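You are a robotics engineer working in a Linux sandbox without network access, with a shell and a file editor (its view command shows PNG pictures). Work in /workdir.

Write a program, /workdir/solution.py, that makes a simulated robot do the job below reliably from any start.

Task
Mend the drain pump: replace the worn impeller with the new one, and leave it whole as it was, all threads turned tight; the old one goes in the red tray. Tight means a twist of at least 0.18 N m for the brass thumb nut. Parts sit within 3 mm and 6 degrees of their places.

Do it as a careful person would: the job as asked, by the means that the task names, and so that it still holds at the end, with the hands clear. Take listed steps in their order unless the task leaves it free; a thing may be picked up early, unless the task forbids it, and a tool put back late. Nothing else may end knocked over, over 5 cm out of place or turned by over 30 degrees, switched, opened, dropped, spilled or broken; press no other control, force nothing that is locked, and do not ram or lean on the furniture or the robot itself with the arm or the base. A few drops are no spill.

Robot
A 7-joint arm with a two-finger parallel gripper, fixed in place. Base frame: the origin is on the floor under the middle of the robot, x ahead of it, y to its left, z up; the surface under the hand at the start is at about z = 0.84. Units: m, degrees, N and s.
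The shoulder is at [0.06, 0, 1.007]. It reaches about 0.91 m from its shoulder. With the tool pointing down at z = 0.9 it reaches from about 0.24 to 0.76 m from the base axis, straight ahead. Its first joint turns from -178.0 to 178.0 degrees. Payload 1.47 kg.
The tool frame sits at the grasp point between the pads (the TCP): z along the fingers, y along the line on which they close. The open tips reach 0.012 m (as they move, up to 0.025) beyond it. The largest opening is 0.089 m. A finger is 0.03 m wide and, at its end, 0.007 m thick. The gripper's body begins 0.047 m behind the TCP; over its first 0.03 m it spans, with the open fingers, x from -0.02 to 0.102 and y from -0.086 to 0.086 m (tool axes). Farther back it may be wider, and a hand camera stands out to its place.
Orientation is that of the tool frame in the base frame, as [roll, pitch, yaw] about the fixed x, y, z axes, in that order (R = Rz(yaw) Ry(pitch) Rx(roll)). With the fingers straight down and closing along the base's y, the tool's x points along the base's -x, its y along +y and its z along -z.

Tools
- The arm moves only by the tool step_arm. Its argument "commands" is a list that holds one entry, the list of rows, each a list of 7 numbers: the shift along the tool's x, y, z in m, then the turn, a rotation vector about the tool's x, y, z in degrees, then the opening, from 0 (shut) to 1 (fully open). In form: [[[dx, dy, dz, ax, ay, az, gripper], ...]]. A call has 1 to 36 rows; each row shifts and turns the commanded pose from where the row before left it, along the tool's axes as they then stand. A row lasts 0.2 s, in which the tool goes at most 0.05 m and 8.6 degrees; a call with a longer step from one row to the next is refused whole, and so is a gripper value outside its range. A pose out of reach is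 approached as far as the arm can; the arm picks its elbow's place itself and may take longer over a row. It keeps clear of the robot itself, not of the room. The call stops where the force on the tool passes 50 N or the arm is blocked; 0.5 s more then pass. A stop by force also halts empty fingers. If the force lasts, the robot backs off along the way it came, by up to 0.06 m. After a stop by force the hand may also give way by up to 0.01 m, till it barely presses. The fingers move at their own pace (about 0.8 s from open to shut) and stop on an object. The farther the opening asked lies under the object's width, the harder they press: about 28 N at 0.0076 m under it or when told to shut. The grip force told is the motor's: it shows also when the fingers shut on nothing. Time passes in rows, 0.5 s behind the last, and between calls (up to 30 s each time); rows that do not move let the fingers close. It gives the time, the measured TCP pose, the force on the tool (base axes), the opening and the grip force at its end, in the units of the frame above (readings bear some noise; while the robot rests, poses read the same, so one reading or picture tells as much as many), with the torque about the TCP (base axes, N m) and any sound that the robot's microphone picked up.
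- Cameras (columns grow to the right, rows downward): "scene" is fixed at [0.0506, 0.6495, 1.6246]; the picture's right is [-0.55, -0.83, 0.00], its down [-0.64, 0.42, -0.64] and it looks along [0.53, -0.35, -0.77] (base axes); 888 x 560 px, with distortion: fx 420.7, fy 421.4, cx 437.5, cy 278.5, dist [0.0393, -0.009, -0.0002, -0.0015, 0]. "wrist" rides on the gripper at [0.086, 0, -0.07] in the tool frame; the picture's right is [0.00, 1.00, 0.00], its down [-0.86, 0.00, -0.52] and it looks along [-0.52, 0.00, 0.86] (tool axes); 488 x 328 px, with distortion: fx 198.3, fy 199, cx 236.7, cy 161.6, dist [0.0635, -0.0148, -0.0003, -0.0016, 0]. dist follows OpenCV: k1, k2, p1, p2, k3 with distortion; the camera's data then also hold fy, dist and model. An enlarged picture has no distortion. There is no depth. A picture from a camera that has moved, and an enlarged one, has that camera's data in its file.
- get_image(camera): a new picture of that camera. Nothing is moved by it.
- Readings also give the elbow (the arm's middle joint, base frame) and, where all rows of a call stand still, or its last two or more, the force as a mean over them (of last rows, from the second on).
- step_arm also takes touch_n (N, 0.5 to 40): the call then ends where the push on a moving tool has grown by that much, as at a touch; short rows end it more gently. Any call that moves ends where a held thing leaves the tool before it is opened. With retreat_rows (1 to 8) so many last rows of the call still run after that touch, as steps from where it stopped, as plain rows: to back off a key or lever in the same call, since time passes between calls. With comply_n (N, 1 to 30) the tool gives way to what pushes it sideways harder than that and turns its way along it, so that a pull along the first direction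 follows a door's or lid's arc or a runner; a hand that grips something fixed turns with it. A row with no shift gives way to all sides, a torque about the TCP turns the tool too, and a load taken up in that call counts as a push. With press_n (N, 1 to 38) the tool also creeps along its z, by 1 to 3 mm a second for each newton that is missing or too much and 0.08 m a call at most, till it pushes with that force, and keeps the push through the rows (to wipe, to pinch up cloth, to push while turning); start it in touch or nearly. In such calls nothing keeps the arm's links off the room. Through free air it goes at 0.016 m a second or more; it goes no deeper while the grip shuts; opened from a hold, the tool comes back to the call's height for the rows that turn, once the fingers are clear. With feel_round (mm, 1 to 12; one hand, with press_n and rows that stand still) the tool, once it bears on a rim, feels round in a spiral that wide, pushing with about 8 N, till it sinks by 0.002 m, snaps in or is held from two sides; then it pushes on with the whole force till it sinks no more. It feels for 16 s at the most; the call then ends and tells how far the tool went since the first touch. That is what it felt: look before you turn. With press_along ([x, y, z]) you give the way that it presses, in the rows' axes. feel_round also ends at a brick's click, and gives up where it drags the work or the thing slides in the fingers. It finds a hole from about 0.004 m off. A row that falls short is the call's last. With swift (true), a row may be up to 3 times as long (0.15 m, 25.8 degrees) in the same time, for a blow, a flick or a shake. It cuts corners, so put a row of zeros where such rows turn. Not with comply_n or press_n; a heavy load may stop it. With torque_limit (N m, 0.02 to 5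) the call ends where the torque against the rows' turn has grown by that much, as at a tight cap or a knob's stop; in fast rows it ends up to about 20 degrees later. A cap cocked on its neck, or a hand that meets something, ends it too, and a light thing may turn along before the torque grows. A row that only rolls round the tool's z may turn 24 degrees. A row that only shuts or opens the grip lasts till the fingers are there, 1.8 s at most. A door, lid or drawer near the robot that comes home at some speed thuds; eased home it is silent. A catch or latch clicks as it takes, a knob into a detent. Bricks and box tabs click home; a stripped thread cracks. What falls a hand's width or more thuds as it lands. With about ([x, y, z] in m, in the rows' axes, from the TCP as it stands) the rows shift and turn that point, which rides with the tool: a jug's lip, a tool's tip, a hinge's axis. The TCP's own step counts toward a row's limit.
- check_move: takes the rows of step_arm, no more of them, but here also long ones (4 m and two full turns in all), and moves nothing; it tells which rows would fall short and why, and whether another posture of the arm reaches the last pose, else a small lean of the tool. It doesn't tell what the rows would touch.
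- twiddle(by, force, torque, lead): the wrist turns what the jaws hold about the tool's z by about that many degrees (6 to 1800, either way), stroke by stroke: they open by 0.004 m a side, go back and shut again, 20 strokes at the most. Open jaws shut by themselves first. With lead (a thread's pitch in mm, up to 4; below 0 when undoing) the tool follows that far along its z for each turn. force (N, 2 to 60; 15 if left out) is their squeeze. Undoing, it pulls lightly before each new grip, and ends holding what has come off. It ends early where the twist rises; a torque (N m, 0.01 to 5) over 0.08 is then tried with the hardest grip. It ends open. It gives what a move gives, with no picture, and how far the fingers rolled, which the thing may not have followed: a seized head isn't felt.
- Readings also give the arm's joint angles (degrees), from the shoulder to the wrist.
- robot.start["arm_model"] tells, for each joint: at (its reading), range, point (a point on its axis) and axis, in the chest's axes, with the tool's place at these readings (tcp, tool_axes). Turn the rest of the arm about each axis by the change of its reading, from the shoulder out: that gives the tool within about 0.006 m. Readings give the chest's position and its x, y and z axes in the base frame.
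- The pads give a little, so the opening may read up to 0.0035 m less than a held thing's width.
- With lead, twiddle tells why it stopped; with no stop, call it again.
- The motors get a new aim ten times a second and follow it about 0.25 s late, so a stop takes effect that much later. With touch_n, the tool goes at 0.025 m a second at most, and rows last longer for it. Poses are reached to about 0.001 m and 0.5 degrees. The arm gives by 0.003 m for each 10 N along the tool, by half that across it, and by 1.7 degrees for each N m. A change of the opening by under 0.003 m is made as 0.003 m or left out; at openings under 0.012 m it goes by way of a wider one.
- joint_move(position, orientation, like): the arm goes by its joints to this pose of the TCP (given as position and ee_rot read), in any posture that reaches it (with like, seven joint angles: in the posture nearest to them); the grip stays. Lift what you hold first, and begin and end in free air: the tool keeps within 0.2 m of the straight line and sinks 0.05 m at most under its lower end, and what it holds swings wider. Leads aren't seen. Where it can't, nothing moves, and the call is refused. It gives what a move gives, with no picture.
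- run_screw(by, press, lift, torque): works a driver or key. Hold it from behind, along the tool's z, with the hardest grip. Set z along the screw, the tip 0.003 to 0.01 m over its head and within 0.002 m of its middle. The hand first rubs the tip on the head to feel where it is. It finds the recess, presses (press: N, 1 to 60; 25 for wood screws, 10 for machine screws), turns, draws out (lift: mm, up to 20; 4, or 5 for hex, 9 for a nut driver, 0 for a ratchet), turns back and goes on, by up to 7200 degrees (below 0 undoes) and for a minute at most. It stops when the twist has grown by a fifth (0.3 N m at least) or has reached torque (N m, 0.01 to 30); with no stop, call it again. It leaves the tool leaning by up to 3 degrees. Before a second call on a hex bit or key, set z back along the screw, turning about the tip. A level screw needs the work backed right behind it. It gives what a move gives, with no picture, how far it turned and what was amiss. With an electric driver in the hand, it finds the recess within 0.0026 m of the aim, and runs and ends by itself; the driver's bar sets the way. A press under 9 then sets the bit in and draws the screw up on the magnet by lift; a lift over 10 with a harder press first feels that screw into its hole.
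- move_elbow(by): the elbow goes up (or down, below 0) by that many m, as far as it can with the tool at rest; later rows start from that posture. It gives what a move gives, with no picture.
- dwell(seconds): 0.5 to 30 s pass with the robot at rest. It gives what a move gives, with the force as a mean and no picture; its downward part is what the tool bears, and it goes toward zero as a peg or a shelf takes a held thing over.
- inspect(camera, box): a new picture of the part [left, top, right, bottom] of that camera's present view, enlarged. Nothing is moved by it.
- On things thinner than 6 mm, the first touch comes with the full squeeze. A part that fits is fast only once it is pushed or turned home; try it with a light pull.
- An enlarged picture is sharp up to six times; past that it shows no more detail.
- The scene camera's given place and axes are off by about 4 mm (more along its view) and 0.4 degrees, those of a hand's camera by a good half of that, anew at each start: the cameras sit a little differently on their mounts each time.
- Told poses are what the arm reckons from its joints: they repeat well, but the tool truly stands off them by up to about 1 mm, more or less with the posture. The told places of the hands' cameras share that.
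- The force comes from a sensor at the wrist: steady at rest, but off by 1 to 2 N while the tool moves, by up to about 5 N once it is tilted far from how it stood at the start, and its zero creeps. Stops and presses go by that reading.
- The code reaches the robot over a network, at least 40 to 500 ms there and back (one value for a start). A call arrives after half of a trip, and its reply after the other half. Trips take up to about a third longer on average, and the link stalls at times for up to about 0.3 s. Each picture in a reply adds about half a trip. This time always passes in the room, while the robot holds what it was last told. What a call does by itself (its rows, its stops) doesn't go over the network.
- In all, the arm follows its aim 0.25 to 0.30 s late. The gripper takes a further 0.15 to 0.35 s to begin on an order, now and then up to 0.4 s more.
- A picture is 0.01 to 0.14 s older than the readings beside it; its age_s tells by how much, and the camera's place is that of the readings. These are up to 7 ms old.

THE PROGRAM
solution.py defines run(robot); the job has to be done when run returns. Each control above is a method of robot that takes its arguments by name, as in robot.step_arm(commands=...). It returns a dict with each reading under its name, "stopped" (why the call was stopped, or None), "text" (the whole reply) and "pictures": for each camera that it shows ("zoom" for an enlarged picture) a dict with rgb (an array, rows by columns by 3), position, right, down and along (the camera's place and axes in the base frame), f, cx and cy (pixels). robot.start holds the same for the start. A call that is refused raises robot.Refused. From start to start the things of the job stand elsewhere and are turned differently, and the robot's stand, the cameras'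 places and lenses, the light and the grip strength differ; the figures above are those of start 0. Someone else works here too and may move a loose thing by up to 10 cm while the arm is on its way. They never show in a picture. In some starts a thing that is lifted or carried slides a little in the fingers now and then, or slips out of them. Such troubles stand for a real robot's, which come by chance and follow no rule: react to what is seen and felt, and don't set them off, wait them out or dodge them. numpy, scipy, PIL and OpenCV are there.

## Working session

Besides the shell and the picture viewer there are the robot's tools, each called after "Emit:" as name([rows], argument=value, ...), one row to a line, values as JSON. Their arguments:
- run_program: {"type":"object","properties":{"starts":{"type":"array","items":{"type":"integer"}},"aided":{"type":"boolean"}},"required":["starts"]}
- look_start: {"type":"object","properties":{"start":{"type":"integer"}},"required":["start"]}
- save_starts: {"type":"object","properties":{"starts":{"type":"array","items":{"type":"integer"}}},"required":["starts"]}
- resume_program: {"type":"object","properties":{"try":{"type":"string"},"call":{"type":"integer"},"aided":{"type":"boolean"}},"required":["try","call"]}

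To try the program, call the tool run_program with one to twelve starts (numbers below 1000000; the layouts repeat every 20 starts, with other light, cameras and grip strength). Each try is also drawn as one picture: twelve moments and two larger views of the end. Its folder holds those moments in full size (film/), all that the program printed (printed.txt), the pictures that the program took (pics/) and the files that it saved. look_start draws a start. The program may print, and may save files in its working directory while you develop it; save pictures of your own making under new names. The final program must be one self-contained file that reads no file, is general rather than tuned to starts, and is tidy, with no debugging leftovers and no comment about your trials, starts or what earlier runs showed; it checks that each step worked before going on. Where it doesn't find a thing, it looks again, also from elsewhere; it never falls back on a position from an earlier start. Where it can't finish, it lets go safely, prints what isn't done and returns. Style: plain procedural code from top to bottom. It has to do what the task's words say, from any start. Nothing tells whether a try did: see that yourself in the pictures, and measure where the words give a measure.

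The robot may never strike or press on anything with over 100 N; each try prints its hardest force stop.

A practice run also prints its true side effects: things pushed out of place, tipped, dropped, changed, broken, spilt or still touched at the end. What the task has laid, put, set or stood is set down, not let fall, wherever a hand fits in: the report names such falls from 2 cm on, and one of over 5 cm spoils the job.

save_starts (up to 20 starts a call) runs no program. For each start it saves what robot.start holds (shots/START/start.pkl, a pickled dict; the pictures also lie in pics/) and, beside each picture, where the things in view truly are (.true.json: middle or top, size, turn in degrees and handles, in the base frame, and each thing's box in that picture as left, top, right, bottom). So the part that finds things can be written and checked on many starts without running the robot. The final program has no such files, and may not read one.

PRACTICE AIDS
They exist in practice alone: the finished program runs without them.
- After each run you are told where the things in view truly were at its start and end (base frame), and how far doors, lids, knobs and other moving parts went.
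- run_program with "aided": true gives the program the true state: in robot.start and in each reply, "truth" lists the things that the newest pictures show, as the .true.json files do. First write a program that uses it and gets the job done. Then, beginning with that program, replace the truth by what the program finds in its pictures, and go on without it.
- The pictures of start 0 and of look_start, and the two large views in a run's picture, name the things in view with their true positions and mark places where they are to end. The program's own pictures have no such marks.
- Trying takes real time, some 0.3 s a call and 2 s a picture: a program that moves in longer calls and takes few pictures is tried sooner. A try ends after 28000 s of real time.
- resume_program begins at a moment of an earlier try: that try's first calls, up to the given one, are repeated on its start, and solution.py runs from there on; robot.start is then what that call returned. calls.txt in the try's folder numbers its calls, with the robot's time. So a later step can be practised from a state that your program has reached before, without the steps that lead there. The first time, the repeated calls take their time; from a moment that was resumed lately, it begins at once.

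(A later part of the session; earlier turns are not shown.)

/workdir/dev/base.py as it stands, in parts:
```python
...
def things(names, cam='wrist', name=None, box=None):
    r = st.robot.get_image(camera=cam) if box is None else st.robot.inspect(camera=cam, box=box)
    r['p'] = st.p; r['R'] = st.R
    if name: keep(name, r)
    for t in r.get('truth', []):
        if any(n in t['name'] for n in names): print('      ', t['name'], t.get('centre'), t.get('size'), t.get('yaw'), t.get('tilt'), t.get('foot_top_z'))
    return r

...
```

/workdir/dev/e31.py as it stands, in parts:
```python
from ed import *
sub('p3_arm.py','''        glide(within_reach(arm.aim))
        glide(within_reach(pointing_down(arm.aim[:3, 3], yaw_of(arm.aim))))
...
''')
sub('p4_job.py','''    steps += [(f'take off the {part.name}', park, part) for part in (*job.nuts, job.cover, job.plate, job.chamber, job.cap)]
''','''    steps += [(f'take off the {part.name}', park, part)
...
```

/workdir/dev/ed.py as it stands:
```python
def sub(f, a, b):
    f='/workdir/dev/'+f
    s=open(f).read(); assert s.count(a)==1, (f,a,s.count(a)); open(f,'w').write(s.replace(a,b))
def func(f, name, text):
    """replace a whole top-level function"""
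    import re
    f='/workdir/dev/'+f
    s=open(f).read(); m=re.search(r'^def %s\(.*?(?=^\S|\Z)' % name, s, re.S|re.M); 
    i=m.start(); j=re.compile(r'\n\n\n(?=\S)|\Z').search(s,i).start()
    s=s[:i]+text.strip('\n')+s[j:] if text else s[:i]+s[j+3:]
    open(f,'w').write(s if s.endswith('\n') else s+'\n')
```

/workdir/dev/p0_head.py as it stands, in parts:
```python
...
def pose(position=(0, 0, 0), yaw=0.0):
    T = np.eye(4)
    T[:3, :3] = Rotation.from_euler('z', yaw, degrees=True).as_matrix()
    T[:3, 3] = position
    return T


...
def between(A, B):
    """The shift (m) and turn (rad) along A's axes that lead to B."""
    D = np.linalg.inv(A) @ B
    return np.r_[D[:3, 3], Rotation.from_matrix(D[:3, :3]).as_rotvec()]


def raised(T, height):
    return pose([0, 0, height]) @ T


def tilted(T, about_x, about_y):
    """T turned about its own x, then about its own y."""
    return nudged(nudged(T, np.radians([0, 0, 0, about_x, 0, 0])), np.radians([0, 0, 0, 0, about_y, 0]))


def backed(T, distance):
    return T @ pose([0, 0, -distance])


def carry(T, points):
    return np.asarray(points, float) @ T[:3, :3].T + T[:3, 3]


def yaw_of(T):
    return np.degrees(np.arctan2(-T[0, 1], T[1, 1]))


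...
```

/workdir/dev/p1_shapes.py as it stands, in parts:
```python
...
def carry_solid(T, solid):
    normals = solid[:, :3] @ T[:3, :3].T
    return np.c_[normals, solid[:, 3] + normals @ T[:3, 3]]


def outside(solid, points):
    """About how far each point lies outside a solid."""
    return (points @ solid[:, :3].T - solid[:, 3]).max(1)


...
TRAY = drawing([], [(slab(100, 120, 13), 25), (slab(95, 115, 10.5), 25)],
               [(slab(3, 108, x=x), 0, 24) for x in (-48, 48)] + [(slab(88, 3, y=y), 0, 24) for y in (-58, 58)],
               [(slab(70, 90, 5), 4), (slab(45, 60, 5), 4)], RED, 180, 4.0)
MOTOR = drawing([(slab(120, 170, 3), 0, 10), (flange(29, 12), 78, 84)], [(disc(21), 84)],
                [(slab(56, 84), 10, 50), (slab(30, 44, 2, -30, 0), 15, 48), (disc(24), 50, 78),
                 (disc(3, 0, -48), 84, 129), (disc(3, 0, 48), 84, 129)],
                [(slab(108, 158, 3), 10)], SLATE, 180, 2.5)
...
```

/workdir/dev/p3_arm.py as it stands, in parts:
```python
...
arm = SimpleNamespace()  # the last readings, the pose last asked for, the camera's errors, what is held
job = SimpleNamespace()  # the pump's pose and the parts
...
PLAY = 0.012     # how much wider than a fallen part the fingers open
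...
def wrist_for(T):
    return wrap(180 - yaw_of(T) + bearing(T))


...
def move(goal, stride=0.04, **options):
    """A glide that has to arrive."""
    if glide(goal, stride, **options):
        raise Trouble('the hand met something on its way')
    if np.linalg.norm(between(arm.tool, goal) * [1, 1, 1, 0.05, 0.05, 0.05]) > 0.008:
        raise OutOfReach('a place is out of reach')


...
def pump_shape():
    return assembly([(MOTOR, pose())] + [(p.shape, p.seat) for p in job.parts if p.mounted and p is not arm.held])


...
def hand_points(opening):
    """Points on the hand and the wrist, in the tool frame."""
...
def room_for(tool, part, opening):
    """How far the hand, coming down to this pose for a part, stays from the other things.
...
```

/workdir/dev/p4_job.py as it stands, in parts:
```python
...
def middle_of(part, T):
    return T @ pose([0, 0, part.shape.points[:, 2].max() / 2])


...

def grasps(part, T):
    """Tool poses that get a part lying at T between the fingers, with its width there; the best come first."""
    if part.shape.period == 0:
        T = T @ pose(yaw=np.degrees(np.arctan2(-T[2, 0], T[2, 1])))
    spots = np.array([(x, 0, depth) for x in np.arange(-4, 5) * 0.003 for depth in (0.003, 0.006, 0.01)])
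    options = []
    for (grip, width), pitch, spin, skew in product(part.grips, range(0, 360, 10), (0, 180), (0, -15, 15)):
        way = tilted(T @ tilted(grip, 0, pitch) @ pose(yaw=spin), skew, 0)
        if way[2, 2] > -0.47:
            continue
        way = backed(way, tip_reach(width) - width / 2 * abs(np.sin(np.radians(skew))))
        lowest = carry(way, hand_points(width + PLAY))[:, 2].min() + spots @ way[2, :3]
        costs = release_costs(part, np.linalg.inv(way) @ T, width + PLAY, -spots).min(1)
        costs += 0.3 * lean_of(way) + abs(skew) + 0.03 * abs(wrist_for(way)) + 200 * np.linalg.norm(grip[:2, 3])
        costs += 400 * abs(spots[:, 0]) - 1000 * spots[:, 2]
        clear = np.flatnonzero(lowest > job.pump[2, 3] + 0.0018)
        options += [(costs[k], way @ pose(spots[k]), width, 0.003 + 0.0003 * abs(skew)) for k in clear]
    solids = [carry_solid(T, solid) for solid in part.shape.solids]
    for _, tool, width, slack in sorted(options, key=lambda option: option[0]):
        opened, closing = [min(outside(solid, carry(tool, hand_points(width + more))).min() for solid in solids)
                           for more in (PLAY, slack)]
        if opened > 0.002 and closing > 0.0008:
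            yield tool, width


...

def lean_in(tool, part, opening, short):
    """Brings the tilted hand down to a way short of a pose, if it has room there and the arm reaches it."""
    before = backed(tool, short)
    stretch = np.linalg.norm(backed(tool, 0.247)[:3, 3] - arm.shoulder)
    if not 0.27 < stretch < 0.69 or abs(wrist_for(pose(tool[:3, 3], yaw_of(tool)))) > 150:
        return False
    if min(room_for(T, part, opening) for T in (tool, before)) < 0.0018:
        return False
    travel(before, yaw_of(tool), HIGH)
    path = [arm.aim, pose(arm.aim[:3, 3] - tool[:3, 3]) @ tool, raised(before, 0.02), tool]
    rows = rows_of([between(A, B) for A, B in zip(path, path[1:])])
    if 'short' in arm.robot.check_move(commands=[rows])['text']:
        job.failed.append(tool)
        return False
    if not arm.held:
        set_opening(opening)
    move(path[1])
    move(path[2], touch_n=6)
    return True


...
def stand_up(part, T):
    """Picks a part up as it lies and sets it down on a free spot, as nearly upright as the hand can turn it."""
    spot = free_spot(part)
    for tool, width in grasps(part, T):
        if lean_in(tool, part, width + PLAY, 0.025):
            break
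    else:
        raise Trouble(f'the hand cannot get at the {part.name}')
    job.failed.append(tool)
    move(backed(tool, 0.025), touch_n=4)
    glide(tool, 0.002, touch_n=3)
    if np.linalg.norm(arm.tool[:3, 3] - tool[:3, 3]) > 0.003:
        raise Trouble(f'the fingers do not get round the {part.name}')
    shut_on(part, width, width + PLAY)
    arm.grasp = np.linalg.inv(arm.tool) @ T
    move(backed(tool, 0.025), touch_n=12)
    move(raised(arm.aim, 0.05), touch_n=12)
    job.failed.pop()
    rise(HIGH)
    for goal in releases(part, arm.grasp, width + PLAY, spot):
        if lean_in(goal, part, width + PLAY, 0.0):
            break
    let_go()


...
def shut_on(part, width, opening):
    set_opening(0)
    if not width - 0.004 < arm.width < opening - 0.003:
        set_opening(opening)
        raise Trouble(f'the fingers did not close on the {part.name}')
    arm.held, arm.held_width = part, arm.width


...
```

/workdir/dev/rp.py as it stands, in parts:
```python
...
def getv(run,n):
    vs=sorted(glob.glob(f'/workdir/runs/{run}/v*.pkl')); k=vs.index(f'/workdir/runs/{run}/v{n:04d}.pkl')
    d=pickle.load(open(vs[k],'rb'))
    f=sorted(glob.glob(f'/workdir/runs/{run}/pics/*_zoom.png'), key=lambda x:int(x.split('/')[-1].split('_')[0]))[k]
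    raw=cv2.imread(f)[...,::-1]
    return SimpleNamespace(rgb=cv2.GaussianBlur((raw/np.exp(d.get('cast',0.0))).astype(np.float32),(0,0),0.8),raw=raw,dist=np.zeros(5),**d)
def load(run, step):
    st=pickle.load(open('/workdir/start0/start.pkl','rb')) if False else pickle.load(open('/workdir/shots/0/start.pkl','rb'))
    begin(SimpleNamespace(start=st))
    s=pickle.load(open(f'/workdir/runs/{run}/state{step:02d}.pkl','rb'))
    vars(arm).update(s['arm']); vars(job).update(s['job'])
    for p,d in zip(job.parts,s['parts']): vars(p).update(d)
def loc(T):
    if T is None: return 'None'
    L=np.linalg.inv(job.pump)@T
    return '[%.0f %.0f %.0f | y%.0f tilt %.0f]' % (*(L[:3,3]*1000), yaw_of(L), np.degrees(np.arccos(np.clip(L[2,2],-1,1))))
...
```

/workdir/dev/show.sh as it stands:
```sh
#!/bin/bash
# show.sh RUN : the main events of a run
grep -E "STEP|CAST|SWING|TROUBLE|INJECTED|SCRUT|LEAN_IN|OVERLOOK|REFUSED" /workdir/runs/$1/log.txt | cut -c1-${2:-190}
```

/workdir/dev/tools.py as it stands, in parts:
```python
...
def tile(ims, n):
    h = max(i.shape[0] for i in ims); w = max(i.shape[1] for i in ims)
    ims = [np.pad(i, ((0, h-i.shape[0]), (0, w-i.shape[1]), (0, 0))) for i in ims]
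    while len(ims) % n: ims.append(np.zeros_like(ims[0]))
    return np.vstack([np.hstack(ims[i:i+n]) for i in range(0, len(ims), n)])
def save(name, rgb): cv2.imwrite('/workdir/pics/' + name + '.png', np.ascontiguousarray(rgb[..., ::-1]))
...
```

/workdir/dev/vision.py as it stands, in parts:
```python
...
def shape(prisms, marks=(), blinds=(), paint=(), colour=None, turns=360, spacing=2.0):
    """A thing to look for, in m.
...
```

Emit:
run_program(starts=[115,135,132,145])

```text
start 115: the program ran to its end; ended at 2654 s after 703 calls; force stops 0; side effects: none; picture: runs/022_start115/film.png
truly, at the start (base frame, m): new impeller middle [0.61, 0.32, 0.852], turned -70.0 degrees; red pump gasket middle [0.63, 0.12, 0.921], turned -90.0 degrees; grey pump chamber middle [0.63, 0.118, 0.937], turned -90.0 degrees; cream wear plate middle [0.63, 0.12, 0.954], turned -90.0 degrees; blue pump cover middle [0.63, 0.12, 0.97], turned -90.0 degrees; brass thumb nut middle [0.63, 0.168, 0.973], turned -90.0 degrees; brass thumb nut middle [0.63, 0.072, 0.973], turned -90.0 degrees; pump scrap top [0.624, -0.078, 0.844], turned -86.0 degrees
truly, at the end (base frame, m): new impeller middle [0.61, 0.32, 0.852], turned -70.0 degrees; red pump gasket middle [0.63, 0.12, 0.921], turned -90.0 degrees; grey pump chamber middle [0.63, 0.118, 0.937], turned -90.0 degrees; cream wear plate middle [0.63, 0.12, 0.954], turned -90.0 degrees; blue pump cover middle [0.63, 0.12, 0.97], turned -90.0 degrees; brass thumb nut middle [0.49, 0.192, 0.85], turned 48.0 degrees; brass thumb nut middle [0.59, 0.067, 0.864], turned -95.0 degrees; pump scrap top [0.624, -0.078, 0.844], turned -86.0 degrees; drain pump motor middle [0.63, 0.12, 0.905], turned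 -90.0 degrees; red tray middle [0.624, -0.078, 0.852], turned -86.0 degrees; green spares tray middle [0.61, 0.32, 0.847], turned -90.0 degrees; drain pump leaflet middle [0.955, 0.022, 0.973], turned -90.0 degrees
truly, parts that move: spray bottle trigger turns from 0 (shut) to 20 (open) degrees: -0 at the start, -0 to -0 on the way, -0 at the end; stud press lever turns from 0 (shut) to 38 (open) degrees: -0 at the start, -0 to -0 on the way, -0 at the end; bag sealer arm turns from 0 (shut) to 24 (open) degrees: -0 at the start, -0 to -0 on the way, -0 at the end; stud press ram slides from 0 (shut) to 46 (open) mm: -0 at the start, -0 to -0 on the way, -0 at the end
Trouble: the right nut slipped out of the fingers.
Trouble: the hand cannot get at the right nut.
Trouble: the hand cannot get at the right nut.
Trouble: the hand cannot get at the right nut.
Trouble: the hand cannot get at the right nut.
Trouble: the hand cannot get at the right nut.
Trouble: the hand cannot get at the right nut.
Trouble: the hand cannot get at the right nut.
Trouble: the hand cannot get at the right nut.
Trouble: the hand cannot get at the right nut.
Not done: take off the right nut; take off the cover; take off the wear plate; take off the chamber; take off the cap; put the worn impeller in the red tray; fit the new impeller; push on the cap; put back the chamber; put back the wear plate; put back the cover; screw on the left nut; screw on the right nut; tighten the left nut; tighten the right nut; check the pump.

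start 135: the program ran to its end; ended at 1692 s after 841 calls; force stops 0; side effects: none; picture: runs/022_start135/film.png
truly, at the start (base frame, m): new impeller middle [0.61, 0.32, 0.852], turned -70.0 degrees; red pump gasket middle [0.63, 0.12, 0.921], turned -90.0 degrees; grey pump chamber middle [0.63, 0.118, 0.937], turned -90.0 degrees; cream wear plate middle [0.63, 0.12, 0.954], turned -90.0 degrees; blue pump cover middle [0.63, 0.12, 0.97], turned -90.0 degrees; brass thumb nut middle [0.63, 0.168, 0.973], turned -90.0 degrees; brass thumb nut middle [0.63, 0.072, 0.973], turned -90.0 degrees; pump scrap top [0.624, -0.078, 0.844], turned -86.0 degrees; drain pump motor middle [0.63, 0.12, 0.905], turned -90.0 degrees
truly, at the end (base frame, m): new impeller middle [0.631, 0.12, 0.929], turned -91.0 degrees; red pump gasket middle [0.631, 0.12, 0.921], turned -91.0 degrees; grey pump chamber middle [0.631, 0.122, 0.937], turned 89.0 degrees; cream wear plate middle [0.63, 0.12, 0.954], turned 89.0 degrees; blue pump cover middle [0.631, 0.119, 0.97], turned -91.0 degrees; yellow shaft cap middle [0.631, 0.12, 0.944], turned -121.0 degrees; brass thumb nut middle [0.631, 0.168, 0.973], turned 1.0 degrees; brass thumb nut middle [0.63, 0.072, 0.973], turned 160.0 degrees; worn impeller middle [0.624, -0.079, 0.852], turned -86.0 degrees; pump scrap top [0.624, -0.078, 0.844], turned -86.0 degrees; drain pump motor middle [0.631, 0.12, 0.905], turned -91.0 degrees; red tray middle [0.624, -0.078, 0.852], turned -86.0 degrees; green spares tray middle [0.61, 0.32, 0.847], turned -90.0 degrees; drain pump leaflet middle [0.955, 0.022, 0.973], turned -90.0 degrees; sponge middle [0.88, 0.3, 0.856]
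truly, parts that move: bag sealer arm turns from 0 (shut) to 24 (open) degrees: -0 at the start, -0 to -0 on the way, -0 at the end
Trouble: the right nut slipped out of the fingers.
Trouble: the wear plate slipped out of the fingers.
Trouble: the chamber slipped out of the fingers.
Trouble: the chamber slipped out of the fingers.
The pump is mended.

start 132: the program ran to its end; ended at 791 s after 212 calls; force stops 0; side effects: none; picture: runs/022_start132/film.png
truly, at the start (base frame, m): new impeller middle [0.61, 0.32, 0.852], turned -70.0 degrees; red pump gasket middle [0.63, 0.12, 0.921], turned -90.0 degrees; grey pump chamber middle [0.63, 0.118, 0.937], turned -90.0 degrees; cream wear plate middle [0.63, 0.12, 0.954], turned -90.0 degrees; blue pump cover middle [0.63, 0.12, 0.97], turned -90.0 degrees; brass thumb nut middle [0.63, 0.168, 0.973], turned -90.0 degrees; brass thumb nut middle [0.63, 0.072, 0.973], turned -90.0 degrees; pump scrap top [0.616, -0.061, 0.844], turned -88.0 degrees; red tray middle [0.616, -0.061, 0.852], turned -88.0 degrees
truly, at the end (base frame, m): new impeller middle [0.61, 0.32, 0.852], turned -70.0 degrees; red pump gasket middle [0.63, 0.12, 0.921], turned -90.0 degrees; grey pump chamber middle [0.63, 0.118, 0.937], turned -90.0 degrees; cream wear plate middle [0.63, 0.12, 0.954], turned -90.0 degrees; blue pump cover middle [0.63, 0.12, 0.97], turned -90.0 degrees; brass thumb nut middle [0.614, 0.19, 0.867], turned -40.0 degrees; brass thumb nut middle [0.63, 0.072, 0.973], turned -90.0 degrees; pump scrap top [0.616, -0.061, 0.844], turned -88.0 degrees; drain pump motor middle [0.63, 0.12, 0.905], turned -90.0 degrees; green spares tray middle [0.61, 0.32, 0.847], turned -90.0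 degrees; red tray middle [0.616, -0.061, 0.852], turned -88.0 degrees; press stud middle [0.73, 0.42, 0.842], turned 90.0 degrees; press stud middle [0.73, 0.455, 0.842], turned 90.0 degrees; sponge middle [0.88, 0.3, 0.856]; press stud middle [0.73, 0.49, 0.842], turned 90.0 degrees; stud press lever middle [0.806, 0.51, 1.162], turned to -0.0 degrees (shut 0.0, open 38.0)
truly, parts that move: spray bottle trigger turns from 0 (shut) to 20 (open) degrees: -0 at the start, -0 to -0 on the way, -0 at the end; stud press lever turns from 0 (shut) to 38 (open) degrees: -0 at the start, -0 to -0 on the way, -0 at the end; bag sealer arm turns from 0 (shut) to 24 (open) degrees: -0 at the start, -0 to -0 on the way, -0 at the end; stud press ram slides from 0 (shut) to 46 (open) mm: -0 at the start, -0 to -0 on the way, -0 at the end
Trouble: the left nut slipped out of the fingers.
Trouble: the hand cannot get at the left nut.
Trouble: the hand cannot get at the left nut.
Trouble: the hand cannot get at the left nut.
Trouble: the hand cannot get at the left nut.
Trouble: the hand cannot get at the left nut.
Trouble: the hand cannot get at the left nut.
Trouble: the hand cannot get at the left nut.
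Trouble: the hand cannot get at the left nut.
Trouble: the hand cannot get at the left nut.
Not done: take off the left nut; take off the right nut; take off the cover; take off the wear plate; take off the chamber; take off the cap; put the worn impeller in the red tray; fit the new impeller; push on the cap; put back the chamber; put back the wear plate; put back the cover; screw on the left nut; screw on the right nut; tighten the left nut; tighten the right nut; check the pump.

start 145: the program ran to its end; ended at 1921 s after 834 calls; force stops 0; side effects: none; picture: runs/022_start145/film.png
truly, at the start (base frame, m): new impeller middle [0.622, -0.17, 0.852], turned -115.0 degrees; red pump gasket middle [0.495, -0.325, 0.921], turned -135.0 degrees; grey pump chamber middle [0.493, -0.327, 0.937], turned -135.0 degrees; cream wear plate middle [0.495, -0.325, 0.954], turned -135.0 degrees; blue pump cover middle [0.495, -0.325, 0.97], turned -135.0 degrees; brass thumb nut middle [0.529, -0.291, 0.973], turned -135.0 degrees; brass thumb nut middle [0.461, -0.359, 0.973], turned -135.0 degrees; pump scrap top [0.352, -0.442, 0.844], turned -135.0 degrees; drain pump motor middle [0.495, -0.325, 0.905], turned -135.0 degrees; green spares tray middle [0.622, -0.17, 0.847], turned -135.0 degrees
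truly, at the end (base frame, m): red pump gasket middle [0.494, -0.325, 0.921], turned -135.0 degrees; grey pump chamber middle [0.492, -0.328, 0.937], turned -135.0 degrees; cream wear plate middle [0.494, -0.325, 0.954], turned -136.0 degrees; blue pump cover middle [0.494, -0.324, 0.97], turned -135.0 degrees; brass thumb nut middle [0.446, -0.174, 0.85], turned 1.0 degrees; brass thumb nut middle [0.331, -0.293, 0.85], turned 21.0 degrees; worn impeller middle [0.349, -0.441, 0.852], turned -135.0 degrees; pump scrap top [0.348, -0.442, 0.844], turned -135.0 degrees; drain pump motor middle [0.494, -0.325, 0.905], turned -135.0 degrees; green spares tray middle [0.622, -0.17, 0.847], turned -135.0 degrees; red tray middle [0.348, -0.442, 0.852], turned -135.0 degrees; press stud middle [0.778, -0.184, 0.842], turned 45.0 degrees; press stud middle [0.803, -0.159, 0.842], turned 45.0 degrees; press stud middle [0.827, -0.135, 0.842], turned 45.0 degrees
truly, parts that move: spray bottle trigger turns from 0 (shut) to 20 (open) degrees: -0 at the start, -0 to -0 on the way, -0 at the end; stud press lever turns from 0 (shut) to 38 (open) degrees: -0 at the start, -0 to -0 on the way, -0 at the end; bag sealer arm turns from 0 (shut) to 24 (open) degrees: -0 at the start, -0 to -0 on the way, -0 at the end; brown mailer front wall turns from 90 (shut) to 0 (open) degrees: -0 at the start, -0 to -0 on the way, -0 at the end; stud press ram slides from 0 (shut) to 46 (open) mm: -0 at the start, -0 to -0 on the way, -0 at the end
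Trouble: the wear plate slipped out of the fingers.
Trouble: the worn impeller slipped out of the fingers.
Trouble: the chamber is not where it was.
Trouble: the chamber slipped out of the fingers.
Trouble: the wear plate slipped out of the fingers.
Trouble: the hand met something on its way.
Trouble: the hand met something on its way.
Trouble: the hand met something on its way.
Trouble: the hand met something on its way.
Trouble: the hand met something on its way.
Trouble: the hand met something on its way.
Trouble: the hand met something on its way.
Trouble: the hand met something on its way.
Trouble: the hand met something on its way.
Trouble: the hand met something on its way.
Not done: screw on the left nut; screw on the right nut; tighten the left nut; tighten the right nut; check the pump.
```

```bash
cd /workdir/dev; ./show.sh 022_start135 170 | grep -v OVERLOOK; echo; ./show.sh 022_start145 170 | grep -v OVERLOOK | tail -32; echo;  ./show.sh 022_start115 170 | grep -v OVERLOOK | head -12;  ./show.sh 022_start132 170 | grep -v OVERLOOK | head -12
```

```text
   0    0.0 STEP 0 survey [] cpu 0
   1    0.0 SWING (631.6 124.4 1140.0 | -179.5 l0.0)
  16   33.7 CAST [-0.01  0.    0.02]
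  18   36.8 STEP 1 park ['left nut'] cpu 3
  91  177.0 STEP 2 park ['right nut'] cpu 4
 150  288.4 INJECTED right nut (-88.7 -76.5 181.7 | 0.3 l0.0)
 150  295.5 TROUBLE the right nut slipped out of the fingers
 160  319.8 SCRUT right nut guess [-88 -75 -0 | y94 tilt 49] got [-87 -75 6 | y83 tilt 50] mid [-87 -67 12 | y83 tilt 50] TRUE [] from 154 cpu 16
 167  355.4 LEAN_IN right nut [-87 -61 39 | y-89 tilt 180] open 0.0383 part at [-87 -75 6 | y83 tilt 50]
 177  380.8 LEAN_IN right nut [-144 -101 31 | y-30 tilt 130] open 0.0383 part at [-160 -92 0 | y138 tilt 0]
 193  422.2 SCRUT right nut guess [-164 -91 8 | y0 tilt 18] got [-161 -91 1 | y0 tilt 2] mid [-160 -91 11 | y0 tilt 2] TRUE [] from 187 cpu 18
 193  422.2 STEP 3 park ['cover'] cpu 49
 218  477.1 STEP 4 park ['wear plate'] cpu 50
 242  505.9 INJECTED wear plate (-113.7 28.3 179.8 | 0.2 l0.0)
 242  509.7 TROUBLE the wear plate slipped out of the fingers
 252  538.0 SCRUT wear plate guess [-108 22 -1 | y179 tilt 1] got [-108 23 1 | y179 tilt 0] mid [-108 23 4 | y179 tilt 0] TRUE [] from 246 cpu 22
 259  577.6 LEAN_IN wear plate [-108 -32 30 | y-91 tilt 170] open 0.039 part at [-108 23 0 | y179 tilt 0]
 271  607.6 LEAN_IN wear plate [-225 114 29 | y90 tilt 170] open 0.039 part at [-225 60 0 | y0 tilt 0]
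 287  648.9 SCRUT wear plate guess [-224 60 -1 | y-179 tilt 2] got [-224 60 1 | y-179 tilt 0] mid [-224 60 4 | y-179 tilt 0] TRUE [] from 281 cpu 21
 287  648.9 STEP 5 park ['chamber'] cpu 109
 305  693.9 INJECTED chamber (-84.5 77.0 179.6 | 0.2 l0.0)
 305  698.4 TROUBLE the chamber slipped out of the fingers
 315  734.3 SCRUT chamber guess [-93 79 21 | y164 tilt 91] got [-117 88 29 | y-17 tilt 90] mid [-104 84 29 | y-17 tilt 90] TRUE [] from 309 cpu 44
 322  780.5 LEAN_IN chamber [-104 85 68 | y-107 tilt 179] open 0.039 part at [-117 88 29 | y-17 tilt 90]
 332  807.2 LEAN_IN chamber [-200 204 60 | y90 tilt 140] open 0.039 part at [-215 205 21 | y-180 tilt 50]
 348  854.1 SCRUT chamber guess [-207 208 -2 | y-177 tilt 0] got [-207 208 1 | y-178 tilt 0] mid [-207 208 14 | y-178 tilt 0] TRUE [] from 342 cpu 33
 348  854.1 STEP 6 park ['cap'] cpu 216
 379  930.5 STEP 7 discard ['worn impeller'] cpu 217
 407  973.7 STEP 8 fit_impeller ['new impeller'] cpu 218
 459 1051.5 STEP 9 push_on ['cap'] cpu 219
 503 1114.8 STEP 10 slide_on ['chamber'] cpu 220
 522 1141.7 INJECTED chamber (0.4 0.6 180.7 | 0.3 l0.0)
 522 1148.1 TROUBLE the chamber slipped out of the fingers
 532 1179.1 SCRUT chamber guess [1 -0 83 | y180 tilt 1] got [1 -0 84 | y180 tilt 0] mid [1 -0 98 | y180 tilt 0] TRUE [] from 526 cpu 41
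 567 1259.8 STEP 11 slide_on ['wear plate'] cpu 276
 599 1306.6 STEP 12 slide_on ['cover'] cpu 278
 638 1358.8 STEP 13 screw_on ['left nut'] cpu 279
 712 1493.5 STEP 14 screw_on ['right nut'] cpu 280
 784 1628.9 STEP 15 tighten ['left nut'] cpu 282
 808 1655.8 STEP 16 tighten ['right nut'] cpu 282
 833 1683.8 STEP 17 withdraw [] cpu 283

 507 1045.1 TROUBLE the chamber is not where it was
 517 1082.6 SCRUT chamber guess [-313 224 -4 | y5 tilt 1] got [-311 224 1 | y5 tilt 0] mid [-311 225 14 | y5 tilt 0] TRUE [] from 511 cpu 40
 539 1140.9 INJECTED chamber (-0.4 0.3 178.9 | 45.1 l0.0)
 539 1148.2 TROUBLE the chamber slipped out of the fingers
 553 1213.0 SCRUT chamber guess [34 -151 40 | y175 tilt 103] got None mid  TRUE [] from 547 cpu 36
 559 1256.6 SCRUT chamber guess [-21 2 38 | y-21 tilt 167] got None mid  TRUE [] from 553 cpu 40
 569 1340.4 SCRUT chamber guess [-185 -55 3 | y121 tilt 7] got [-186 -55 3 | y120 tilt 7] mid [-186 -53 17 | y120 tilt 7] TRUE [] from 563 cpu 40
 576 1387.3 LEAN_IN chamber [-186 -51 36 | y-150 tilt 173] open 0.068 part at [-186 -55 3 | y120 tilt 7]
 586 1413.4 LEAN_IN chamber [-246 204 33 | y90 tilt 180] open 0.068 part at [-245 205 0 | y-0 tilt 0]
 600 1459.6 SCRUT chamber guess [-246 205 -2 | y-0 tilt 1] got [-245 205 0 | y-0 tilt 0] mid [-245 205 14 | y-0 tilt 0] TRUE [] from 594 cpu 40
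 637 1543.9 STEP 11 slide_on ['wear plate'] cpu 480
 657 1570.9 INJECTED wear plate (0.6 -0.0 179.7 | 45.1 l0.0)
 657 1576.1 TROUBLE the wear plate slipped out of the fingers
 671 1620.5 SCRUT wear plate guess [-104 2 11 | y-18 tilt 176] got [-108 2 1 | y-16 tilt 0] mid [-108 2 4 | y-16 tilt 0] TRUE [] from 665 cpu 24
 678 1661.9 LEAN_IN wear plate [-111 -9 24 | y-106 tilt 180] open 0.07 part at [-108 2 0 | y-16 tilt 0]
 688 1689.6 LEAN_IN wear plate [-226 72 23 | y90 tilt 180] open 0.07 part at [-225 60 0 | y180 tilt 0]
 702 1727.6 SCRUT wear plate guess [-225 59 -1 | y180 tilt 4] got [-225 59 0 | y180 tilt 0] mid [-225 59 3 | y180 tilt 0] TRUE [] from 696 cpu 22
 735 1795.8 STEP 12 slide_on ['cover'] cpu 558
 768 1841.5 STEP 13 screw_on ['left nut'] cpu 559
 790 1868.7 INJECTED left nut (1.2 0.6 180.0 | 45.0 l0.0)
 790 1873.0 TROUBLE the hand met something on its way
 793 1875.9 TROUBLE the hand met something on its way
 796 1878.9 TROUBLE the hand met something on its way
 799 1881.8 TROUBLE the hand met something on its way
 802 1885.0 TROUBLE the hand met something on its way
 805 1887.9 TROUBLE the hand met something on its way
 808 1891.0 TROUBLE the hand met something on its way
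 811 1894.0 TROUBLE the hand met something on its way
 814 1896.8 TROUBLE the hand met something on its way
 817 1899.7 TROUBLE the hand met something on its way
 817 1899.7 STEP 14 put_down [] cpu 562
 827 1917.4 STEP 15 clear_off [] cpu 563

   0    0.0 STEP 0 survey [] cpu 0
   1    0.0 SWING (633.3 115.2 1140.0 | -179.7 l0.0)
  16   31.2 CAST [-0.18  0.    0.1 ]
  18   33.9 STEP 1 park ['left nut'] cpu 3
  93  165.2 STEP 2 park ['right nut'] cpu 4
 160  272.6 INJECTED right nut (-33.5 -58.3 184.4 | 0.3 l0.0)
 160  276.3 TROUBLE the right nut slipped out of the fingers
 170  301.2 SCRUT right nut guess [-39 -61 20 | y143 tilt 75] got [-32 -57 18 | y162 tilt 55] mid [-40 -54 24 | y162 tilt 55] TRUE [] from 164 cpu 16
 172  319.8 TROUBLE the hand cannot get at the right nut
 181  371.2 SCRUT right nut guess [-41 -124 8 | y-87 tilt 75] got None mid  TRUE [] from 175 cpu 12
 189  401.1 SCRUT right nut guess [24 -83 134 | y-86 tilt 74] got None mid  TRUE [] from 183 cpu 12
 197  431.4 SCRUT right nut guess [25 -82 138 | y-86 tilt 74] got None mid  TRUE [] from 191 cpu 14
   0    0.0 STEP 0 survey [] cpu 0
   1    0.0 SWING (633.2 115.7 1140.0 | 179.8 l0.0)
  16   31.8 CAST [-0.05  0.    0.01]
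  18   34.8 STEP 1 park ['left nut'] cpu 3
  84  150.0 INJECTED left nut (-28.0 53.4 184.6 | 0.1 l0.0)
  84  154.3 TROUBLE the left nut slipped out of the fingers
  94  173.1 SCRUT left nut guess [-2 68 30 | y164 tilt 113] got [-23 61 26 | y51 tilt 89] mid [-17 69 26 | y51 tilt 89] TRUE [] from 88 cpu 16
  96  197.4 TROUBLE the hand cannot get at the left nut
 105  235.0 SCRUT left nut guess [-22 65 29 | y46 tilt 133] got [-23 61 25 | y50 tilt 88] mid [-17 69 26 | y50 tilt 88] TRUE [] from 99 cpu 14
 107  256.9 TROUBLE the hand cannot get at the left nut
 116  289.8 SCRUT left nut guess [-5 62 23 | y160 tilt 104] got [-23 61 26 | y52 tilt 89] mid [-16 69 26 | y52 tilt 89] TRUE [] from 110 cpu 15
 118  312.9 TROUBLE the hand cannot get at the left nut
```

```bash
cd /workdir/runs; r(){ awk -v a=$2 -v b=$3 '$1>=a && $1<=b' $1/log.txt | cut -c1-170; echo; }; r 022_start145 789 793; cd ../dev; cat > t18.py <<'E'
exec(open('rp.py').read())
ims=[]
for run,ns in (('022_start115',(164,166,168,170)),('022_start132',(88,90,92,94))):
    for n in ns:
        try: v=getv(run,n)
        except Exception as e: print(run,n,e); continue
        ims.append(cv2.resize(v.raw,None,fx=380/v.raw.shape[1],fy=380/v.raw.shape[1],interpolation=cv2.INTER_AREA))
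save('a',tile(ims,4))
E
python t18.py
```

```text
 789 1868.7    . step 5  p [446.9, -175.6, 1020.9] q7 124.6 F [-1.0, 0.6, -1.1] Tz 0.0 w 0.0265  
 790 1868.7 INJECTED left nut (1.2 0.6 180.0 | 45.0 l0.0)
 790 1873.0    . step 8  p [495.5, -325.5, 1020.2] q7 122.6 F [-1.0, 0.6, -0.8] Tz 0.0 w 0.0265 STOP 
 790 1873.0 TROUBLE the hand met something on its way
 791 1874.0    . step 1  p [494.5, -324.5, 1020.6] q7 122.8 F [-1.0, 0.4, -0.6] Tz 0.0 w 0.0265  
 792 1874.0   fit motor U (494.1 -325.5 840.8 | -45.1 l0.1) q0.78 p1.00  
 792 1874.0   fit motor U (495.1 -324.7 840.2 | -45.1 l0.2) q0.81 p1.00  
 792 1874.0   fit motor L (495.1 -324.7 840.2 | -45.1 l0.2) q0.81 p1.00  
 793 1875.9    . step 2 {'touch_n': 4} p [495.0, -324.4, 1020.5] q7 122.7 F [-1.1, 0.3, -0.4] Tz 0.0 w 0.0265 STOP ['stopped in row 1: the force on the tool changed by as
 793 1875.9 TROUBLE the hand met something on its way
```

View /workdir/pics/a.png

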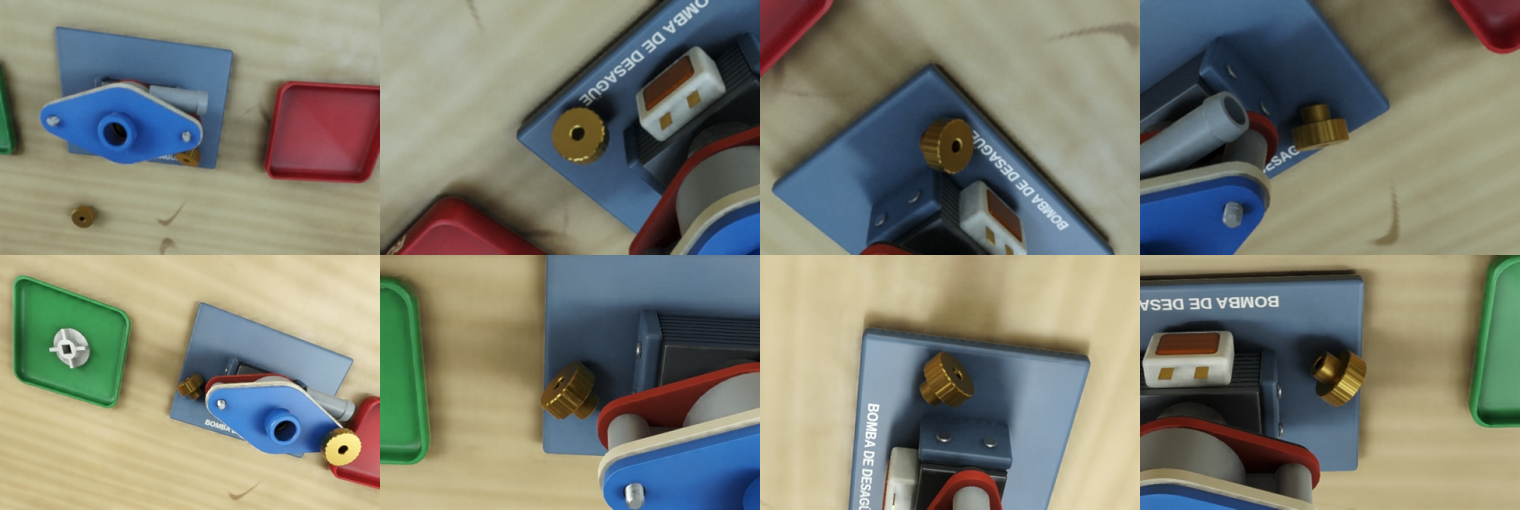

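```bash
cd /workdir/dev; cat > t19.py <<'E'
exec(open('rp.py').read())
import os
load('022_start115',2)
if os.environ.get('PUMP'): 
    x,y,a=map(float,os.environ['PUMP'].split(',')); job.pump=pose([x,y,0.84],a); job.tray=job.pump@pose([-0.01,-0.2,0]); job.new.pose=job.pump@pose([-0.02,0.2,0.004])
job.nuts[0].pose=job.pump@pose([-0.14,0.07,0])
def feasible(tool,part,opening,short=0.025):
    stretch=np.linalg.norm(backed(tool,0.247)[:3,3]-arm.shoulder)
    if not 0.27<stretch<0.69 or abs(wrist_for(pose(tool[:3,3],yaw_of(tool))))>150: return False
    if 'clear_way' in globals(): return clear_way(tool,part,opening)
    return min(room_for(T,part,opening) for T in (tool,backed(tool,short)))>=0.0018
def cases(part,tilts,n,seed):
    rng=np.random.default_rng(seed); solids=[carry_solid(job.pump,s) for s in MOTOR.solids[2:]]
    while n:
        xy=rng.uniform([-0.052,-0.078],[0.052,0.078]); R=pose(yaw=rng.uniform(0,360))@tilted(pose(),0,rng.choice(tilts))
        m=middle_of(part,R)[:3,3]
        T=job.pump@pose([*(xy-m[:2]),0.013-carry(R,part.shape.points)[:,2].min()])@R
        if min(outside(s,carry(T,part.shape.points)).min() for s in solids)<0.0005: continue
        n-=1; yield T
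if __name__=='__main__':
  for part,tilts in ((job.nuts[1],[180,62,62,90,0]),(job.cap,[0,180,90])):
    if part is job.cap:
        for p,xy in ((job.nuts[1],(-0.14,-0.07)),(job.cover,(-0.225,-0.14)),(job.plate,(-0.225,0)),(job.chamber,(-0.225,0.145))): p.mounted=False; p.astray=False; p.pose=job.pump@pose([*xy,0])
    part.mounted=False; part.astray=True; ok=0; N=int(os.environ.get('N',14))
    for T in cases(part,tilts,N,1):
        t0=time.time(); k=-1
        for k,(tool,w) in enumerate(grasps(part,T)):
            if feasible(tool,part,w+PLAY): ok+=1; print(part.name,loc(middle_of(part,T)),'k',k,loc(tool),'w%.0f'%(w*1000),'%.0fs'%(time.time()-t0),flush=True); break
        else: print(part.name,loc(middle_of(part,T)),'NONE of',k+1,'%.0fs'%(time.time()-t0),flush=True)
    print(ok,'of',N)
E
timeout 570 python t19.py
```

```text
right nut [1 70 23 | y52 tilt 0] k 532 [2 79 44 | y-98 tilt 170] w26 3s
right nut [-35 73 25 | y-174 tilt 62] k 68 [-48 79 45 | y-159 tilt 127] w26 1s
right nut [43 -72 23 | y-170 tilt 0] k 15 [46 -73 45 | y160 tilt 180] w26 2s
right nut [37 56 25 | y-44 tilt 62] NONE of 8841 20s
right nut [-23 -77 25 | y-128 tilt 62] k 13 [-30 -91 40 | y-143 tilt 142] w26 1s
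right nut [9 -74 25 | y-118 tilt 62] k 77 [2 -88 42 | y62 tilt 168] w26 1s
right nut [44 51 23 | y-41 tilt 180] k 1615 [46 54 52 | y-131 tilt 170] w16 5s
right nut [34 -68 25 | y-63 tilt 62] k 3 [39 -77 43 | y117 tilt 168] w26 1s
right nut [-8 -61 25 | y-132 tilt 62] k 593 [-23 -78 44 | y48 tilt 168] w26 3s
right nut [49 20 26 | y-110 tilt 90] NONE of 7011 19s
right nut [-31 76 23 | y-87 tilt 0] k 69 [-33 79 40 | y-57 tilt 180] w26 2s
right nut [0 -75 25 | y178 tilt 62] NONE of 8841 20s
right nut [-30 63 26 | y6 tilt 90] NONE of 7011 15s
right nut [52 -37 25 | y-54 tilt 62] k 704 [65 -56 47 | y126 tilt 168] w26 2s
10 of 14
cap [1 70 21 | y52 tilt 90] k 273 [11 83 43 | y-128 tilt 180] w16 1s
cap [-35 73 18 | y-174 tilt 0] k 5 [-35 73 41 | y156 tilt 180] w16 1s
cap [43 -72 21 | y-170 tilt 90] k 2303 [52 -70 43 | y-170 tilt 180] w16 5s
cap [37 56 18 | y-44 tilt 0] k 20 [39 59 41 | y-134 tilt 180] w16 1s
cap [-23 -77 18 | y-128 tilt 180] k 551 [-26 -93 38 | y82 tilt 160] w16 2s
cap [23 52 18 | y101 tilt 180] NONE of 15684 34s
cap [9 -74 18 | y-118 tilt 180] k 516 [10 -90 38 | y92 tilt 160] w16 2s
cap [44 51 18 | y-41 tilt 0] k 1 [44 51 41 | y-161 tilt 180] w16 1s
cap [34 -68 18 | y-63 tilt 180] k 1452 [34 -81 41 | y87 tilt 170] w16 4s
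cap [-8 -61 18 | y-132 tilt 0] k 721 [-11 -73 44 | y78 tilt 180] w16 3s
cap [38 21 18 | y-68 tilt 180] k 2424 [50 19 43 | y172 tilt 180] w16 6s
cap [-41 -46 18 | y102 tilt 0] k 411 [-47 -52 41 | y42 tilt 180] w16 2s
cap [43 30 18 | y-180 tilt 180] k 1737 [51 34 40 | y-150 tilt 180] w16 4s
cap [-39 36 21 | y68 tilt 90] NONE of 6696 22s
12 of 14
```

```bash
cd /workdir/dev; cat > e32.py <<'E'
from ed import *
sub('p4_job.py','''def grasps(part, T):''','''def squeezes(part, T):
    """Grips from any side across a small part lying at T; they serve to fetch it out of a tight corner."""
    for yaw in range(0, 180, 15) if not part.shape.long else ():
        grip = np.linalg.inv(T) @ pose(middle_of(part, T)[:3, 3], yaw)
        span = carry(np.linalg.inv(grip), part.shape.points)[:, 1]
        yield grip @ pose([0, (span.max() + span.min()) / 2, 0]), np.ptp(span)


def grasps(part, T):''')
sub('p4_job.py','''    for (grip, width), pitch, spin, skew in product(part.grips, range(0, 360, 10), (0, 180), (0, -15, 15)):
''','''    grips = [(*grip, 0) for grip in part.grips] + [(*grip, 150) for grip in squeezes(part, T)]
    for (grip, width, penalty), pitch, spin, skew in product(grips, range(0, 360, 10), (0, 180), (0, -15, 15)):
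''')
sub('p4_job.py','''        costs += 400 * abs(spots[:, 0]) - 1000 * spots[:, 2]
''','''        costs += 400 * abs(spots[:, 0]) - 1000 * spots[:, 2] + penalty
''')
E
python e32.py; timeout 590 python t19.py | grep -E "NONE|of|k [0-9]{4}"
```

```text
right nut [37 56 25 | y-44 tilt 62] k 10939 [49 58 47 | y-165 tilt 180] w29 27s
right nut [44 51 23 | y-41 tilt 180] k 1615 [46 54 52 | y-131 tilt 170] w16 6s
right nut [49 20 26 | y-110 tilt 90] k 11266 [56 20 48 | y-165 tilt 180] w29 35s
right nut [0 -75 25 | y178 tilt 62] k 10724 [-12 -85 44 | y45 tilt 170] w29 27s
right nut [-30 63 26 | y6 tilt 90] k 12690 [-37 69 48 | y-30 tilt 180] w29 27s
14 of 14
cap [43 -72 21 | y-170 tilt 90] k 2303 [52 -70 43 | y-170 tilt 180] w16 6s
cap [23 52 18 | y101 tilt 180] NONE of 27060 62s
cap [34 -68 18 | y-63 tilt 180] k 1452 [34 -81 41 | y87 tilt 170] w16 5s
cap [38 21 18 | y-68 tilt 180] k 2424 [50 19 43 | y172 tilt 180] w16 7s
cap [43 30 18 | y-180 tilt 180] k 1737 [51 34 40 | y-150 tilt 180] w16 5s
cap [-39 36 21 | y68 tilt 90] k 9569 [-47 45 43 | y-45 tilt 180] w16 30s
13 of 14
```

```bash
cd /workdir/dev; cat > e33.py <<'E'
from ed import *
func('p3_arm.py','room_for','''
def room_for(tool, part, opening, from_above=True):
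    """How far the hand, at this pose for a part or on its way down to it, stays from the other things.

    There is no room where the hand has failed before."""
    if any(np.linalg.norm(between(tool, T) * [1, 1, 1, 0.04, 0.04, 0.04]) < 0.015 for T in job.failed):
        return 0.0
    points = carry(tool, hand_points(opening))
    others = [(p.shape, p.pose) for p in job.parts if not p.mounted and not p.astray and p is not part]
    others += [(pump_shape(), raised(job.pump, 0.003)), (TRAY, job.tray)]
    solids = [carry_solid(T, solid) for shape, T in others for solid in shape.solids]
    return min(outside(solid[:-1] if from_above else solid, points).min() for solid in solids)
''')
sub('p4_job.py','''def lean_in(tool, part, opening, short):
    """Brings the tilted hand down to a way short of a pose, if it has room there and the arm reaches it."""
    before = backed(tool, short)
    stretch = np.linalg.norm(backed(tool, 0.247)[:3, 3] - arm.shoulder)
    if not 0.27 < stretch < 0.69 or abs(wrist_for(pose(tool[:3, 3], yaw_of(tool)))) > 150:
        return False
    if min(room_for(T, part, opening) for T in (tool, before)) < 0.0018:
        return False
''','''def open_to(tool, part, opening, short):
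    """Whether the hand may come down a way short of a pose and go on to it along its own axis."""
    stretch = np.linalg.norm(backed(tool, 0.247)[:3, 3] - arm.shoulder)
    if not 0.27 < stretch < 0.69 or abs(wrist_for(pose(tool[:3, 3], yaw_of(tool)))) > 150:
        return False
    return all(room_for(backed(tool, share * short), part, opening, share == 1) > 0.0018 for share in (0, 1, 0.5))


def lean_in(tool, part, opening, short):
    """Brings the tilted hand down to a way short of a pose; tells whether it had the room and the reach."""
    if not open_to(tool, part, opening, short):
        return False
    before = backed(tool, short)
''')
sub('p4_job.py','if lean_in(tool, part, width + PLAY, 0.025):','if lean_in(tool, part, width + PLAY, 0.035):')
sub('p4_job.py','move(backed(tool, 0.025), touch_n=4)','move(backed(tool, 0.035), touch_n=4)')
sub('p4_job.py','''    shut_on(part, width, width + PLAY)
    arm.grasp = np.linalg.inv(arm.tool) @ T
    move(backed(tool, 0.025), touch_n=12)''','''    shut_on(part, 0.7 * width, width + PLAY)
    arm.grasp = np.linalg.inv(arm.tool) @ T
    move(backed(tool, 0.035), touch_n=12)''')
E
python e33.py; sed -i "s/if 'clear_way' in globals(): return clear_way(tool,part,opening)/return open_to(tool,part,opening,0.035)/" t19.py; (N=24 timeout 580 python t19.py > o1.txt &  PUMP=0.495,-0.325,-45 N=16 timeout 580 python t19.py > o2.txt; wait); grep -E "NONE|of|k [0-9]{4}" o1.txt o2.txt
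```

```text
o1.txt:right nut [37 56 25 | y-44 tilt 62] k 10939 [49 58 47 | y-165 tilt 180] w29 16s
o1.txt:right nut [44 51 23 | y-41 tilt 180] k 1615 [46 54 52 | y-131 tilt 170] w16 5s
o1.txt:right nut [49 20 26 | y-110 tilt 90] k 11266 [56 20 48 | y-165 tilt 180] w29 20s
o1.txt:right nut [0 -75 25 | y178 tilt 62] k 7249 [12 -87 40 | y163 tilt 140] w26 12s
o1.txt:right nut [-30 63 26 | y6 tilt 90] k 10562 [-26 76 44 | y-105 tilt 150] w26 14s
o1.txt:right nut [27 -74 25 | y161 tilt 62] k 4411 [22 -84 47 | y-34 tilt 147] w26 9s
o1.txt:right nut [11 56 23 | y-96 tilt 180] k 1289 [13 72 48 | y-96 tilt 160] w16 4s
o1.txt:right nut [46 -74 26 | y43 tilt 90] k 2505 [59 -78 46 | y-137 tilt 149] w26 4s
o1.txt:right nut [-50 51 25 | y22 tilt 62] k 11670 [-46 51 47 | y-30 tilt 180] w29 16s
o1.txt:right nut [-42 72 26 | y-89 tilt 90] k 2677 [-42 71 44 | y91 tilt 160] w26 7s
o1.txt:right nut [13 -60 23 | y41 tilt 0] k 2441 [15 -72 46 | y101 tilt 160] w26 7s
o1.txt:24 of 24
o1.txt:cap [43 -72 21 | y-170 tilt 90] k 2303 [52 -70 43 | y-170 tilt 180] w16 4s
o1.txt:cap [23 52 18 | y101 tilt 180] NONE of 27060 33s
o1.txt:cap [34 -68 18 | y-63 tilt 180] k 1115 [34 -81 42 | y-93 tilt 120] w16 3s
o1.txt:cap [38 21 18 | y-68 tilt 180] k 2424 [50 19 43 | y172 tilt 180] w16 4s
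o1.txt:cap [43 30 18 | y-180 tilt 180] k 1737 [51 34 40 | y-150 tilt 180] w16 4s
o1.txt:cap [-39 36 21 | y68 tilt 90] k 9569 [-47 45 43 | y-45 tilt 180] w16 17s
o1.txt:cap [-28 53 18 | y140 tilt 180] k 2531 [-37 61 40 | y-40 tilt 180] w16 5s
o1.txt:cap [49 20 18 | y-110 tilt 180] k 1478 [55 21 40 | y-170 tilt 180] w16 3s
o1.txt:cap [-30 63 21 | y6 tilt 90] k 9393 [-33 65 43 | y150 tilt 180] w19 10s
o1.txt:cap [11 56 18 | y-96 tilt 0] NONE of 28476 37s
o1.txt:22 of 24
o2.txt:right nut [37 56 25 | y-44 tilt 62] k 9987 [53 54 44 | y180 tilt 170] w29 18s
o2.txt:right nut [49 20 26 | y-110 tilt 90] k 11287 [56 20 48 | y-165 tilt 180] w29 23s
o2.txt:right nut [0 -75 25 | y178 tilt 62] k 7240 [12 -87 40 | y163 tilt 140] w26 12s
o2.txt:right nut [-30 63 26 | y6 tilt 90] k 10536 [-26 76 44 | y-105 tilt 150] w26 16s
o2.txt:right nut [27 -74 25 | y161 tilt 62] k 4422 [22 -84 47 | y-34 tilt 147] w26 9s
o2.txt:right nut [11 56 23 | y-96 tilt 180] k 1303 [13 72 48 | y-96 tilt 160] w16 5s
o2.txt:16 of 16
o2.txt:cap [43 -72 21 | y-170 tilt 90] k 2310 [52 -70 43 | y-170 tilt 180] w16 4s
o2.txt:cap [23 52 18 | y101 tilt 180] NONE of 27060 39s
o2.txt:cap [34 -68 18 | y-63 tilt 180] k 1134 [34 -81 42 | y-93 tilt 120] w16 3s
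o2.txt:cap [38 21 18 | y-68 tilt 180] k 2411 [50 19 43 | y172 tilt 180] w16 5s
o2.txt:cap [-39 36 21 | y68 tilt 90] k 9544 [-47 45 43 | y-45 tilt 180] w16 19s
o2.txt:cap [-28 53 18 | y140 tilt 180] k 2552 [-37 61 40 | y-40 tilt 180] w16 6s
o2.txt:15 of 16
```

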